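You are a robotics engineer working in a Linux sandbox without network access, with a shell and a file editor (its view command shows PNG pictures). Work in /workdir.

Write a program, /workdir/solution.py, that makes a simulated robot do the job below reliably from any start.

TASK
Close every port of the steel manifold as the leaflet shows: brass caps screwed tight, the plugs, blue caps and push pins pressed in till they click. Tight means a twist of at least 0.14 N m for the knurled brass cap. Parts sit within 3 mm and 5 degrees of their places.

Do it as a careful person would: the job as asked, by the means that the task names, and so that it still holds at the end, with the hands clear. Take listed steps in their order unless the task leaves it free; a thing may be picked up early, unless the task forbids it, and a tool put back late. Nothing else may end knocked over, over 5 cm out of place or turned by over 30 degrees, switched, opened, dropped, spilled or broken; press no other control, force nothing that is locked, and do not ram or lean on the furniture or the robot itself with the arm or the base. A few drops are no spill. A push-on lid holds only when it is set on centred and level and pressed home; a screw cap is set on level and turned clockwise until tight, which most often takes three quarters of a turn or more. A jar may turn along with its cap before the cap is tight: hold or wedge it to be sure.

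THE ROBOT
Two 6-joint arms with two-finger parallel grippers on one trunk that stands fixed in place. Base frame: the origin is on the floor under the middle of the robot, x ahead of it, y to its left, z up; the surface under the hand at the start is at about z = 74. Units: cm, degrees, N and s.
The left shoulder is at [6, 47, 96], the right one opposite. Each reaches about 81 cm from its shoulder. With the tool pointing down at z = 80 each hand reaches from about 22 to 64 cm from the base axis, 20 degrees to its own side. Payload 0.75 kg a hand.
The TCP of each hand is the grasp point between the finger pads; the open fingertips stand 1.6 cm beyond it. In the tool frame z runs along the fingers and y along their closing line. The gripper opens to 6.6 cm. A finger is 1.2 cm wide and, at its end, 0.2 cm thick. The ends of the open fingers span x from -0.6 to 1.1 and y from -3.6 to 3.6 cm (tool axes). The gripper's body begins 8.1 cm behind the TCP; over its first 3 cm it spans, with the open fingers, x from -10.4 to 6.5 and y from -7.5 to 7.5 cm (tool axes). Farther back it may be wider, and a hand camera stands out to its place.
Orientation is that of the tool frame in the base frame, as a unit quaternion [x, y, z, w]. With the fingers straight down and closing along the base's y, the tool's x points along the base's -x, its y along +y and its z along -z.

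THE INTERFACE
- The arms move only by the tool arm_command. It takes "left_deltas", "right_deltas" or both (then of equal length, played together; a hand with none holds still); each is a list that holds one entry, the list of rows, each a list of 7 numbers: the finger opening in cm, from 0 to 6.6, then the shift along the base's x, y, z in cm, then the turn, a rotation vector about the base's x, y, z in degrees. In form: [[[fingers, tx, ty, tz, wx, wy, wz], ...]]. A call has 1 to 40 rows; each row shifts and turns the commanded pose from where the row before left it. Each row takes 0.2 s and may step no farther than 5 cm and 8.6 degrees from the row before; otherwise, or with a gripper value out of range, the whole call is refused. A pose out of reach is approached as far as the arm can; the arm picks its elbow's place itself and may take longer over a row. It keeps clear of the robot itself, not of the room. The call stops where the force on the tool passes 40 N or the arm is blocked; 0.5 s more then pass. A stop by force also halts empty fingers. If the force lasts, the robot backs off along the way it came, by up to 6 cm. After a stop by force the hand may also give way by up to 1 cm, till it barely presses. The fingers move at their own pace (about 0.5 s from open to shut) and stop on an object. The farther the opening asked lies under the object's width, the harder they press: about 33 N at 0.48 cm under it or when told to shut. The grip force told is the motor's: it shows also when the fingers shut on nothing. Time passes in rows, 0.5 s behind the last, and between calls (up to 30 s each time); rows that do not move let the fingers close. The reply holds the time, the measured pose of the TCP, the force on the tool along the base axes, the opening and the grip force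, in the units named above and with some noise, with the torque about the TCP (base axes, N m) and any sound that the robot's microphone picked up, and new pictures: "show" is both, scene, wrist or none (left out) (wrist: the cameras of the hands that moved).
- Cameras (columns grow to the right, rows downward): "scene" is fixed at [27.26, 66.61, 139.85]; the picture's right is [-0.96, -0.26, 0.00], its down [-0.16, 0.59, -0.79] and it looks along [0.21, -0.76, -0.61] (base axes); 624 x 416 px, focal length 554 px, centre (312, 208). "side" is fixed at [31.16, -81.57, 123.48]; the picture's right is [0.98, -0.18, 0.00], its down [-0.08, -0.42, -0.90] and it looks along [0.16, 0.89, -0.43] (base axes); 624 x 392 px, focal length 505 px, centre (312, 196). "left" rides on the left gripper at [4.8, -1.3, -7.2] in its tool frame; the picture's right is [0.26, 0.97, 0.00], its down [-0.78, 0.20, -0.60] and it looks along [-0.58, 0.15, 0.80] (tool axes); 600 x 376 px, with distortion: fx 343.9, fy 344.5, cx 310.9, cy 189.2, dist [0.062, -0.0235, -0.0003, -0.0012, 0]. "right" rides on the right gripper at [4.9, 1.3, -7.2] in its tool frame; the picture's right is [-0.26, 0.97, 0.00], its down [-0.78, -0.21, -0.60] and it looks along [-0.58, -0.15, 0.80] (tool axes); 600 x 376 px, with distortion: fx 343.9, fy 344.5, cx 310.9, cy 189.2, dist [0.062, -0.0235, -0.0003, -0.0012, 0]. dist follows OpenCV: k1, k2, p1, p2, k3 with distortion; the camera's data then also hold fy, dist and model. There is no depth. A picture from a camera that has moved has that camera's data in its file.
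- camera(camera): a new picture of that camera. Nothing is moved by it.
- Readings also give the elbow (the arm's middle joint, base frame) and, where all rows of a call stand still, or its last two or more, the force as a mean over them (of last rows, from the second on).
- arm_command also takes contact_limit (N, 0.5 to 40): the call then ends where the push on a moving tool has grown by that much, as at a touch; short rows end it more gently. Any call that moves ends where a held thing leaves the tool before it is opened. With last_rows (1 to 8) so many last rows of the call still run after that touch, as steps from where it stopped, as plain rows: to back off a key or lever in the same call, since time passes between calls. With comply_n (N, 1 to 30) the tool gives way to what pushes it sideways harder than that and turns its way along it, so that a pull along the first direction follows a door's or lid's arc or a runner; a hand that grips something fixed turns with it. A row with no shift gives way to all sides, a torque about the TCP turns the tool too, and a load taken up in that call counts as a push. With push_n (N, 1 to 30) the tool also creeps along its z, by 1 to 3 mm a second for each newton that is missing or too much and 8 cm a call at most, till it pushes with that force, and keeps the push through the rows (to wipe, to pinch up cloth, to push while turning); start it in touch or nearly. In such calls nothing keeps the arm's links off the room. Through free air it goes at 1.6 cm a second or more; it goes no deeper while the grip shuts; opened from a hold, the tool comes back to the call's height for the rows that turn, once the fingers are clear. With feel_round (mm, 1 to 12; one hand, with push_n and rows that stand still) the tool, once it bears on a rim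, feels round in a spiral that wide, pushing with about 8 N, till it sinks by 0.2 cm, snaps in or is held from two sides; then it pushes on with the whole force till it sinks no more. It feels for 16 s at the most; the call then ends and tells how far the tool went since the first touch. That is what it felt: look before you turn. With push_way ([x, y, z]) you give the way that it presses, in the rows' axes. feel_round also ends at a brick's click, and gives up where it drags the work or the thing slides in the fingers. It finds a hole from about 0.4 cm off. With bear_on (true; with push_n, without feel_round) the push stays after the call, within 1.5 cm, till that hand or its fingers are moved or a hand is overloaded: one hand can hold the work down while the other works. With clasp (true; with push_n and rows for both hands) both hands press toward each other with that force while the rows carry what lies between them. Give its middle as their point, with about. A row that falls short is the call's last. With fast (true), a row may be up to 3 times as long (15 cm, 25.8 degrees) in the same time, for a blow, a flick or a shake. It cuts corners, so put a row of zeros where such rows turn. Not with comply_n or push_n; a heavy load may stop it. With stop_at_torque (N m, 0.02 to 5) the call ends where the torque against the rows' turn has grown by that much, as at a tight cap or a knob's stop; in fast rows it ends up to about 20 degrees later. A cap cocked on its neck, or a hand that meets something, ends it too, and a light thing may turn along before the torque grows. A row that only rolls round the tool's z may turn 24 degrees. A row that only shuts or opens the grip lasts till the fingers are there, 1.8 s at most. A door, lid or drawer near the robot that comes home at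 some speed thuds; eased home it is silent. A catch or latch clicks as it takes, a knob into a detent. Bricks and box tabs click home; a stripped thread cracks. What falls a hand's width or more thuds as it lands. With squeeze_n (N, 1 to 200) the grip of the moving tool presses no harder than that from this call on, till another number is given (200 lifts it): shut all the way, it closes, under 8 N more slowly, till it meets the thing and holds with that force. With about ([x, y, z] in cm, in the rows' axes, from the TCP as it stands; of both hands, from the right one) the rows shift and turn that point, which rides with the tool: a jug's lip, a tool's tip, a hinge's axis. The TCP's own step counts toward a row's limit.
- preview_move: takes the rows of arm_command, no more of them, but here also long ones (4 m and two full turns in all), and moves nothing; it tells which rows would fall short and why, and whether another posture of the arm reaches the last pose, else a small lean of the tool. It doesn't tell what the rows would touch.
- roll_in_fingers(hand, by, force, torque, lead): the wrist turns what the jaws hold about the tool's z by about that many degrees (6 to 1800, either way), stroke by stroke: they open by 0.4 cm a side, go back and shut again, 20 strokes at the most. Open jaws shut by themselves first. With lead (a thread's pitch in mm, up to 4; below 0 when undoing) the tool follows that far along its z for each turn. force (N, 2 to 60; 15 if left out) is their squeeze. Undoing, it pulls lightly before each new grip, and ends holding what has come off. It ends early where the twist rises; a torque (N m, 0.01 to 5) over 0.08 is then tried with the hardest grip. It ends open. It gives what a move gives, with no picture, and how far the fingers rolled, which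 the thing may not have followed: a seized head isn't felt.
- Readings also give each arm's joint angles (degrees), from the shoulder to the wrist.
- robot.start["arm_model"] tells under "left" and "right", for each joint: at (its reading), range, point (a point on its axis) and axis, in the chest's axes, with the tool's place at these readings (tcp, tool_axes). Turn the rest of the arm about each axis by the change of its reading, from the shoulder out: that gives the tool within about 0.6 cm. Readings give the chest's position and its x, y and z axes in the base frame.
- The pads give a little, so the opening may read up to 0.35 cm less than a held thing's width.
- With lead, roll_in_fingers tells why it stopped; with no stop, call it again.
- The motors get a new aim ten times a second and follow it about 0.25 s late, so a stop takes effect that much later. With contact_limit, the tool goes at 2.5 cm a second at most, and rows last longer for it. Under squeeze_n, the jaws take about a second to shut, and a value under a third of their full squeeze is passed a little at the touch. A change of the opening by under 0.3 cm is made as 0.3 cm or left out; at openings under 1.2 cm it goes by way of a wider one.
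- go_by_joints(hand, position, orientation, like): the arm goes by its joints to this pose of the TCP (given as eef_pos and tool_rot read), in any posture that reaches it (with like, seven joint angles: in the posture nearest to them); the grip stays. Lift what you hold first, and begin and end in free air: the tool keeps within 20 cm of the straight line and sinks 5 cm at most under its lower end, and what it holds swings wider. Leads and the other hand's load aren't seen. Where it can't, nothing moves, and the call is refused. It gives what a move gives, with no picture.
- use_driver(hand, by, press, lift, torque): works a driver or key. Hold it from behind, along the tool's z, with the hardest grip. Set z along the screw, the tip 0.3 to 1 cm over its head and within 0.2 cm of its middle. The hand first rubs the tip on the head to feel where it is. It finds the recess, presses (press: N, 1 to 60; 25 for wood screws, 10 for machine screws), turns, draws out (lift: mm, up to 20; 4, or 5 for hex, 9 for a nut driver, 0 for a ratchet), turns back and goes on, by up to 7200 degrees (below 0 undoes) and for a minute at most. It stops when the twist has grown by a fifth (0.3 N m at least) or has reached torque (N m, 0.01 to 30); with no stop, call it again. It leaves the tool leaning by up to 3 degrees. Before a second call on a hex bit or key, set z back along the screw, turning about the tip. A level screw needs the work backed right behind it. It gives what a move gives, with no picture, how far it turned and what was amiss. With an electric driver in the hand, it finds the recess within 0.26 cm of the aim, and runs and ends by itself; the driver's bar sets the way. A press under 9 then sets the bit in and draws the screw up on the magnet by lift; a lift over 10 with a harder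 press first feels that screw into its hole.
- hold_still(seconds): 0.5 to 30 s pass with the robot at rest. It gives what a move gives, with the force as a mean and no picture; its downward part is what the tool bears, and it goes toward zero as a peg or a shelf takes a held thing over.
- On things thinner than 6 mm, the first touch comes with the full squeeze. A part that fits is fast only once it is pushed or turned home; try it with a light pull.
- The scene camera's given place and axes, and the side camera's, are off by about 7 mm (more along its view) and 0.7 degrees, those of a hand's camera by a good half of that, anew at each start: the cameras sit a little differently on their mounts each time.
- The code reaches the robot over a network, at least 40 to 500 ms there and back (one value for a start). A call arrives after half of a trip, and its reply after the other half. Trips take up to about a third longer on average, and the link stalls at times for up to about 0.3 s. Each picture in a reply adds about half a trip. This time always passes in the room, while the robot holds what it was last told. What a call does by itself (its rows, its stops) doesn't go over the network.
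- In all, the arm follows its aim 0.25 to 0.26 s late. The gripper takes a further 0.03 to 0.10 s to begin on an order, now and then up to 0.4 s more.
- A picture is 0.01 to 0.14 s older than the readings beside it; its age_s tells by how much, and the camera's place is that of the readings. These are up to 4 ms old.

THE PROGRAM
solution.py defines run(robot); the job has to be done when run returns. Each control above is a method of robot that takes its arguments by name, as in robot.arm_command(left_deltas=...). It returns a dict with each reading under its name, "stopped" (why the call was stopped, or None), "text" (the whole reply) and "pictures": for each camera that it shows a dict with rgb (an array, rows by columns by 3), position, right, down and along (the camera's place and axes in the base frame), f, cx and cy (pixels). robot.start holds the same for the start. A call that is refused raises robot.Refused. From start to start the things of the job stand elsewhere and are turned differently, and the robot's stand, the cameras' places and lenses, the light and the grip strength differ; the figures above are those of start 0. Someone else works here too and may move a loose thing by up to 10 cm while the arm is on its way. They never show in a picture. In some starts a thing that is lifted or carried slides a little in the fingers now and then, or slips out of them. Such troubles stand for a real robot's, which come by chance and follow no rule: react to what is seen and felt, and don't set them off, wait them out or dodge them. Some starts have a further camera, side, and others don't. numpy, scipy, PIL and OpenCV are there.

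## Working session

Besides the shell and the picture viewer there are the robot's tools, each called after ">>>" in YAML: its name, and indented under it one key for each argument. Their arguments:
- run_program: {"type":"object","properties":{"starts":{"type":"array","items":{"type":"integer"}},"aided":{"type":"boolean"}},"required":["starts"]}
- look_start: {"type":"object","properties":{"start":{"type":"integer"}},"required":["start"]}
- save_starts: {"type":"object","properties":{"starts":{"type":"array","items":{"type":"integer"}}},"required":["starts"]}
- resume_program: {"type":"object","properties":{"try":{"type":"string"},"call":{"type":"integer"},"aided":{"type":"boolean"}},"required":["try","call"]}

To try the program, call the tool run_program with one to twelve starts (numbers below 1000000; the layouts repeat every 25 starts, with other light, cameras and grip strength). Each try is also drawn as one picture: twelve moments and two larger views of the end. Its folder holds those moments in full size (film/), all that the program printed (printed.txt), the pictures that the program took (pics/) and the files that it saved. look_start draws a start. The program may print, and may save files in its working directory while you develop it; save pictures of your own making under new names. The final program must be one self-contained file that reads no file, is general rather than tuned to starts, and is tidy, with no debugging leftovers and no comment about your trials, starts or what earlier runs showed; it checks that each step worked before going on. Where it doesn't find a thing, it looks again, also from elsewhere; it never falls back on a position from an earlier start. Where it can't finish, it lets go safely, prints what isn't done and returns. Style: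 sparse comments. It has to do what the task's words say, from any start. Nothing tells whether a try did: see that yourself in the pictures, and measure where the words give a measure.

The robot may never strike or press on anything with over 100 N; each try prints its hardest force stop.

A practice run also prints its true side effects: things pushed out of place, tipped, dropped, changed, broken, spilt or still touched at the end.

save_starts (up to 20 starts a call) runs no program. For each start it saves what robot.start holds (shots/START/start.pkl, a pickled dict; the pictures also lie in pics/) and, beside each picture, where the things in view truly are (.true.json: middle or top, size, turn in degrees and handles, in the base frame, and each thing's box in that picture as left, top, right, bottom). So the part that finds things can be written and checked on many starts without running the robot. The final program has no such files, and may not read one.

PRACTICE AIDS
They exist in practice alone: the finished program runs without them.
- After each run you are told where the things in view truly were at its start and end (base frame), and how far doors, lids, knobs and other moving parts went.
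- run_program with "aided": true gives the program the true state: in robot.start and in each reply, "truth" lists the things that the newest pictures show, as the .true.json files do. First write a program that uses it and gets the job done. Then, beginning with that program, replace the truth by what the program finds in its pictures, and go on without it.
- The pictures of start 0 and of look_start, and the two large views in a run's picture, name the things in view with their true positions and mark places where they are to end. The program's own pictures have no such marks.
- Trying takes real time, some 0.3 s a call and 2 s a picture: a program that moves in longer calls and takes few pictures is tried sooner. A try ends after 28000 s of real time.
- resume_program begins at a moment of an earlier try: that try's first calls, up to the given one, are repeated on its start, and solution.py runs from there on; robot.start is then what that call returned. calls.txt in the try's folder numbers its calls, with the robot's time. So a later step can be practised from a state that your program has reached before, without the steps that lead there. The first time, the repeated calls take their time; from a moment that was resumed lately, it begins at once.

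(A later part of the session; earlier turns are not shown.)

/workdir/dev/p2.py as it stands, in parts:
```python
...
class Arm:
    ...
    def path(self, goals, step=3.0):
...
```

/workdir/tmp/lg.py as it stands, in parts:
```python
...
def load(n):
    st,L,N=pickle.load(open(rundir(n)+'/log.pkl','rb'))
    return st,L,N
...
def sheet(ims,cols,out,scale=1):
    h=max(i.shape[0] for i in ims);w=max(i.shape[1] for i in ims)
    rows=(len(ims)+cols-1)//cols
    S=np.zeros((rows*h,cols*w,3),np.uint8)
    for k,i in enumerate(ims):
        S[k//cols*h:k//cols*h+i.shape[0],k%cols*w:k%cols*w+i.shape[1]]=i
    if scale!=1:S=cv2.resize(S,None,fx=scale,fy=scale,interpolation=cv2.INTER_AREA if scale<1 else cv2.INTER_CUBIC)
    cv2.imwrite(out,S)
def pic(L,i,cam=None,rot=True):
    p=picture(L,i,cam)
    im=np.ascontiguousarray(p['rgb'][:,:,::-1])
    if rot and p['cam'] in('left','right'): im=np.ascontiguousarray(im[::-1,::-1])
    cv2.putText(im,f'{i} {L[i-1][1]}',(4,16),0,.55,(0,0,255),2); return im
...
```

```bash
cd /workdir; cat tmp/pl.py tmp/ck.py tmp/rp.py tmp/sd; cat dev/x1.py; cat dev/state.py | cut -c1-300
```

```text
import sys,time; sys.path.insert(0,'/workdir/tmp')
from lg import *
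import json
def say(*a):pass
for f in('p1','p2','p3','p4'):exec(open(f'/workdir/dev/{f}.py').read())
src=open('/workdir/tmp/sv.py').read();exec(src[src.index('np.set_print'):src.index('def views')])
class R0:pass
def bench(s):
    r=R0();r.start=pickle.load(open(f'/workdir/shots/{s}/start.pkl','rb'));r.start.setdefault('text','')
    man,parts=truth(s);cal=Calibration();cal.x[:3]=man
    b=Bench(cal,[Arm(r,h,cal) for h in HANDS]);b.loose={p:1 for p in parts}
    for p in parts:
        if p.kind is HOLDER:
            P=[q for q in parts if q.kind is PIN];p.R=rz(heading(P[0].t-P[1].t))
    return b
def tilt(h):return np.degrees(np.arccos(-h.R[2,2]))
def desc(b,arm,held,part,obs,op,sw=0):
    c,w=best_way(arm,held,part,obs,op,sw,.02);p,R=tool_for(held,part.t,w);q=arm.chain.joints(p,R)
    room=obs.room(gripper_points(arm.hand,round(op,1)),p,R)
    return f'({part.t[0]:.0f},{part.t[1]:.0f}) c{c:.1f} w{wrap(w-arm.chain.way_to(part.t)):.0f} d{arm.chain.wrist_distance(p,R):.1f} q{q[1]:.1f},{q[3]:.0f},{q[4]:.0f} r{room.min():.2f}'
if __name__=='__main__':
  verbose=os.environ.get('V') if 'os' in dir() else __import__('os').environ.get('V')
  for s in map(int,sys.argv[1:]):
    b=bench(s);t0=time.time();line=[]
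    for step in STEPS:
      for port in step:
        for k in range(3):
            plan=b.plan(port)
            if plan is None:line.append(f'{port.name}:NONE');break
            c,arm,held,part,there=plan;kind=part.kind
            if verbose:print(s,port.name,arm.hand,f'c{c:.1f} tilt{tilt(held):.0f}',desc(b,arm,held,part,b.obstacles(part),held.opening),'->',
                desc(b,arm,held,there,b.obstacles(part),kind.width+1) if there else desc(b,arm,held,b.seat(port),b.obstacles(part,port),kind.width+1,port.swing))
            line.append(f'{port.name[:2]}{">" if there else ":"}{arm.hand[0]}{tilt(held):.0f}'+(f'r{np.degrees(held.R[1,2]):.0f}' if abs(held.R[1,2])>.01 else '')+(f'[{c:.0f}]' if c>9 else ''))
            for q in b.with_load(part):del b.loose[q]
            if kind is HOLDER:b.loose.update({q:1 for q in pins_in(there)})
            if there is None:break
            b.loose[there]=1
        b.closed.append(port)
    print(s,' '.join(line),f'{time.time()-t0:.0f}s')
"""python3 tmp/ck.py RUN N: replays the run's own solution.py up to call N and writes the job's state to dev/state.py"""
import sys,os; sys.path.insert(0,'/workdir/tmp')
from lg import *
import base64,gc
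run,n=sys.argv[1],int(sys.argv[2])
os.environ['SOL']=rundir(run)+'/solution.py'
sys.argv=[0,run,0,n]
exec(open('/workdir/tmp/rp.py').read().split("Fit=G['Fit']")[0])
G['say']=lambda *a:None
try:G['main'](G['Spy'](F))
except End:
    tb=sys.exc_info()[2];frames=[]
    while tb:frames.append(tb.tb_frame);tb=tb.tb_next
job=next(f.f_locals['job'] for f in frames if 'job' in f.f_locals)
def P(p):return None if p is None else (p.kind.name,p.t,p.R)
# the aim is as it was after call N, not as the next call would set it
send=next((f for f in frames if f.f_code.co_name=='send'),None)
S=dict(x=job.calibration.x,P=job.calibration.P,model=st['arm_model'],chest=st['chest position'],
  arms=[dict(mount=a.mount,opening=a.opening,aim=a.aim,held=P(a.held),askew=a.askew) for a in job.arms],
  loose=[(P(p),s) for p,s in job.bench.loose.items()],closed=[p.name for p in job.bench.closed])
if send:
    a=send.f_locals['self'];k=job.arms.index(a);rows=np.array(send.f_locals['now']+send.f_locals['rows']);p,R=a.chain.pose(a.aim)
    for r in rows[::-1]:p=p-r[1:4];R=G['turn'](r[4:]).T@R
    S['arms'][k]['aim']=a.chain.joints(p,R)
    last=[l[2][a.hand+'_deltas'] for l in L[:n] if a.hand+'_deltas' in l[2]][-1];S['arms'][k]['opening']=last[0][-1][0]
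S['stack']=[(f.f_code.co_name,{k:(P(v) if isinstance(v,G['Part']) else v) for k,v in f.f_locals.items() if isinstance(v,(G['Part'],float,int,np.ndarray))}) for f in frames if f.f_code.co_filename=='solution.py']
print([s[0] for s in S['stack']],S['closed'])
open('/workdir/dev/state.py','w').write('\nimport pickle,base64\nSTATE=pickle.loads(base64.b64decode(%r))\n'%base64.b64encode(pickle.dumps(S))+'''
KINDS={k.name:k for k in (BRASS,BLUE,RED,YELLOW,PIN,COVER,HOLDER)}
def unP(p):return None if p is None else Part(KINDS[p[0]],p[1],p[2])
def restored(robot):
    S=STATE;robot.start=dict(robot.start,arm_model=S['model']);robot.start['chest position']=S['chest']
    job=Job(robot);job.calibration.x,job.calibration.P=S['x'].copy(),S['P'].copy()
    for a,d in zip(job.arms,S['arms']):
        a.__dict__.update(d);a.held=unP(d['held'])
    job.bench.loose={unP(p):s for p,s in S['loose']};job.bench.closed=[p for p in PORTS if p.name in S['closed']]
    return job
def frame(name):return next(f for n,f in STATE['stack'] if n==name)
''')
"""python3 tmp/rp.py RUN [from to cols scale]: replays solution.py on a log and draws the fits made between two calls."""
import sys; sys.path.insert(0,'/workdir/tmp')
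from lg import *
import lg,os
st,L,N=load(sys.argv[1])
lo,hi=(int(sys.argv[2]),int(sys.argv[3])) if len(sys.argv)>3 else (0,-1)
G={'__name__':'sol'};exec(compile(open(os.environ.get('SOL','/workdir/solution.py')).read(),'solution.py','exec'),G)
class End(BaseException):pass
class Fake:
    class Refused(Exception):pass
    def __init__(s):s.start=st;s.i=0
    def __getattr__(s,name):
        def call(**kw):
            if s.i>=len(L) or 0<hi<=s.i:raise End
            n,tag,k,r,_=L[s.i];s.i+=1
            if n!=name or set(k)!=set(kw):print('DIVERGED at',s.i,n,name,set(k)^set(kw));raise End
            r=dict(r)
            if r.get('pictures'):r['pictures']={c:dict(p,rgb=cv2.imdecode(p['rgb'],1)) for c,p in r['pictures'].items()}
            return r
        return call
F=Fake();ims=[]
Fit=G['Fit'];init=Fit.__init__
def spy(self,view,image,outline,place,cov,reaches,start=None,*a,**k):
    init(self,view,image,outline,place,cov,reaches,start,*a,**k)
    if lo<=F.i<=hi:
        im=cv2.resize(view.rgb.astype(np.uint8)[:,:,::-1],None,fx=2,fy=2,interpolation=cv2.INTER_CUBIC);U=[]
        for x,col in((np.zeros(len(self.x)) if start is None else start,(255,128,0)),(self.x,(255,0,255))):
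            P=outline(x)[0];t,R=place(x);P=t+P@R.T
            for u,s in zip(view.pixels(P),view.sees(P)):
                if s:cv2.circle(im,tuple(np.rint(u*2+.5).astype(int).tolist()),1+(x is self.x),col,-1);U.append(u)
        if os.environ.get('CROP') and U:
            c=(np.mean(U,0)*2).astype(int);r=int(os.environ['CROP']);im=np.pad(im,((r,r),(r,r),(0,0)))[c[1]:c[1]+2*r,c[0]:c[0]+2*r]
        im=np.ascontiguousarray(im[::-1,::-1]);cv2.putText(im,f'{F.i} h{self.hits} s{self.share:.2f}',(4,30),0,1,(0,0,255),2);ims.append(im)
Fit.__init__=spy
try:G['main'](G['Spy'](F))
except End:pass
except Exception:
    import traceback;traceback.print_exc()
if ims:sheet(ims[-int(os.environ.get('LAST',24)):],int(sys.argv[4]),'/workdir/tmp/a.png',float(sys.argv[5]))
#!/bin/bash
# tmp/sd RUN[_start] lo hi [grep]
r=${1%%_*}; s=${1#*_}; [ "$s" = "$1" ] && s='*'
awk -v lo=$2 -v hi=$3 '{n=substr($1,2)+0; if(n>=lo&&n<=hi)print}' /workdir/runs/$(printf %03d $r)_start$s/said.txt | grep -E "${4:-.}" | sed -E 's/ +/ /g; s/\[ /[/g; s/ \]/]/g; s/; the commanded.*//' | cut -c1-${W:-190}

def main(robot):
    job=restored(robot);arm=next(a for a in job.arms if a.pose()[0][2]<88);port=PORTS[len(job.bench.closed)];f=frame('screw');grasp=unP(f['grasp']);way=f['way'];seat=f['seat'];swing=45
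    def tq():return round(float(-arm.torque @ arm.pose()[1][:, 2]),2)
    def roll(a,n,**k):
        q=arm.aim.copy();arm.send([q+vec(0,0,0,0,0,a*(i+1)/n) for i in range(n)],still=2,**k)
        return tq()
    def back(g,height,a,text):
        arm.grip(BRASS.release + 0.2)
        w=heading(-arm.pose()[1][:,0])
        arm.move(*[tool_for(g, seat + (height + lift) * UP, a) for a, lift in ((w, 0.5), ((w+a+5)/2, 1), (a+5, 1))])
        arm.sink(*tool_for(g, seat + height * UP, a), (0.4, 0))
        free=roll(3,2)
        arm.look();say(0,text,'->',true(arm,job.bench.seat(port))[-16:-7],'free',free)
    back(grasp,0,way+45,'start');arm.shut()
    arm.follow([tool_for(grasp, seat, way + swing - angle) for angle in np.arange(5,56,5)], still=2)
    back(grasp,0,way+15,'part')
    g=grasp
    for sq in (6,6,10,10,14,14,18,18,22,22,26,26,200,200):
        arm.grip(0.0,squeeze_n=sq);arm.send([],still=6)
        roll(12,4);a=tq();roll(12,4);back(g,0,way+15,f'sq {sq} {a} {tq()} {arm.reply[arm.hand+"_gripper_force"]}')

import pickle,base64
STATE=pickle.loads(base64.b64decode(b'gASVn4UAAAAAAAB9lCiMAXiUjBZudW1weS5fY29yZS5tdWx0aWFycmF5lIwMX3JlY29uc3RydWN0lJOUjAVudW1weZSMB25kYXJyYXmUk5RLAIWUQwFilIeUUpQoSwFLOoWUaAWMBWR0eXBllJOUjAJmOJSJiIeUUpQoSwOMATyUTk5OSv////9K/////0sAdJRiiULQAQAAj4Etnn2yS0B6I5f6nNnyP7axbVQto1NAlQDQ0dpV1j8/opfwpX/WP2sary

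KINDS={k.name:k for k in (BRASS,BLUE,RED,YELLOW,PIN,COVER,HOLDER)}
def unP(p):return None if p is None else Part(KINDS[p[0]],p[1],p[2])
def restored(robot):
    S=STATE;robot.start=dict(robot.start,arm_model=S['model']);robot.start['chest position']=S['chest']
    job=Job(robot);job.calibration.x,job.calibration.P=S['x'].copy(),S['P'].copy()
    for a,d in zip(job.arms,S['arms']):
        a.__dict__.update(d);a.held=unP(d['held'])
    job.bench.loose={unP(p):s for p,s in S['loose']};job.bench.closed=[p for p in PORTS if p.name in S['closed']]
    return job
def frame(name):return next(f for n,f in STATE['stack'] if n==name)
```

```bash
cd /workdir; grep -H "gone cover" runs/01[89]_start*/said.txt; cat tmp/lg.py; python3 tmp/lg.py 19_111 2 1.0 172 359
```

```text
runs/018_start1/said.txt:[172] gone cover [51.26 23.36 74.  ]
runs/018_start1/said.txt:[359] gone cover [51.17 23.4  74.05]
runs/019_start111/said.txt:[174] gone cover [50.53 20.02 73.94]
import pickle,cv2,numpy as np,sys,glob
def rundir(n):
    n,*s=str(n).split('_'); return sorted(glob.glob(f'/workdir/runs/{int(n):03d}_start'+(s[0] if s else '*')))[0]
def load(n):
    st,L,N=pickle.load(open(rundir(n)+'/log.pkl','rb'))
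    return st,L,N
def picture(L,i,cam=None):
    P=L[i-1][3]['pictures']; cam=cam or [c for c in P if c in('left','right')][0]
    p=dict(P[cam]); p['rgb']=cv2.imdecode(p['rgb'],1); p['cam']=cam
    return p
def sheet(ims,cols,out,scale=1):
    h=max(i.shape[0] for i in ims);w=max(i.shape[1] for i in ims)
    rows=(len(ims)+cols-1)//cols
    S=np.zeros((rows*h,cols*w,3),np.uint8)
    for k,i in enumerate(ims):
        S[k//cols*h:k//cols*h+i.shape[0],k%cols*w:k%cols*w+i.shape[1]]=i
    if scale!=1:S=cv2.resize(S,None,fx=scale,fy=scale,interpolation=cv2.INTER_AREA if scale<1 else cv2.INTER_CUBIC)
    cv2.imwrite(out,S)
def pic(L,i,cam=None,rot=True):
    p=picture(L,i,cam)
    im=np.ascontiguousarray(p['rgb'][:,:,::-1])
    if rot and p['cam'] in('left','right'): im=np.ascontiguousarray(im[::-1,::-1])
    cv2.putText(im,f'{i} {L[i-1][1]}',(4,16),0,.55,(0,0,255),2); return im
def withpics(L,a=1,b=10**9):
    return [i+1 for i,l in enumerate(L) if l[3].get('pictures') and a<=i+1<=b]
if __name__=='__main__':
    st,L,N=load(sys.argv[1])
    ims=[]
    for a in sys.argv[4:]:
        if '-' in a:
            lo,hi=map(int,a.split('-')); ims+=[pic(L,i,list(L[i-1][3]['pictures'])[0]) for i in withpics(L,lo,hi)]
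        else:
            i,*c=a.split(':'); ims.append(pic(L,int(i),*c))
    sheet(ims,int(sys.argv[2]),'/workdir/tmp/a.png',float(sys.argv[3]))Traceback (most recent call last):
  File "/workdir/tmp/lg.py", line 33, in <module>
    i,*c=a.split(':'); ims.append(pic(L,int(i),*c))
                                  ~~~^^^^^^^^^^^^^
  File "/workdir/tmp/lg.py", line 20, in pic
    p=picture(L,i,cam)
  File "/workdir/tmp/lg.py", line 8, in picture
    P=L[i-1][3]['pictures']; cam=cam or [c for c in P if c in('left','right')][0]
                                        ~~~~~~~~~~~~~~~~~~~~~~~~~~~~~~~~~~~~~~^^^
IndexError: list index out of range
```

View /workdir/tmp/a.png

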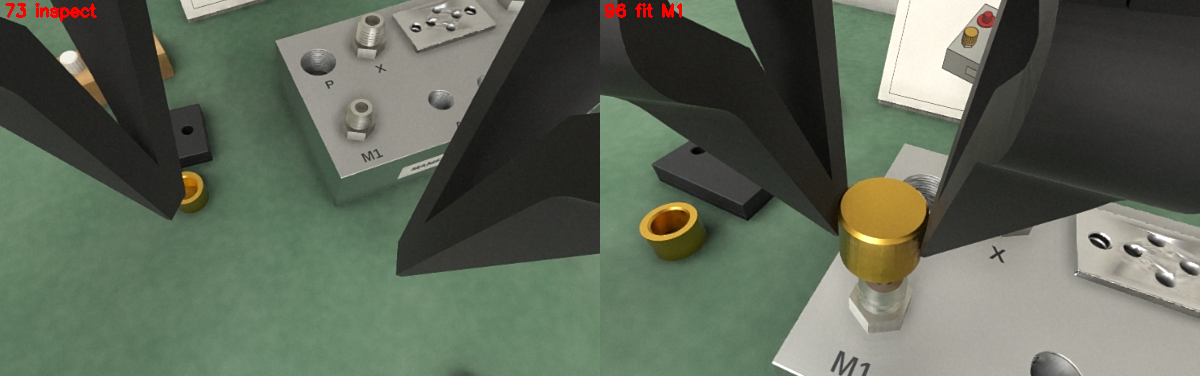

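```bash
cd /workdir; python3 - <<'E'
import sys;sys.path.insert(0,'tmp')
from lg import *
ims=[]
for r,i in(('19_111',174),('18_1',172)):
    st,L,N=load(r);ims.append(pic(L,i))
sheet(ims,2,'tmp/a.png',1.0)
E
```

```text
(no output)
```

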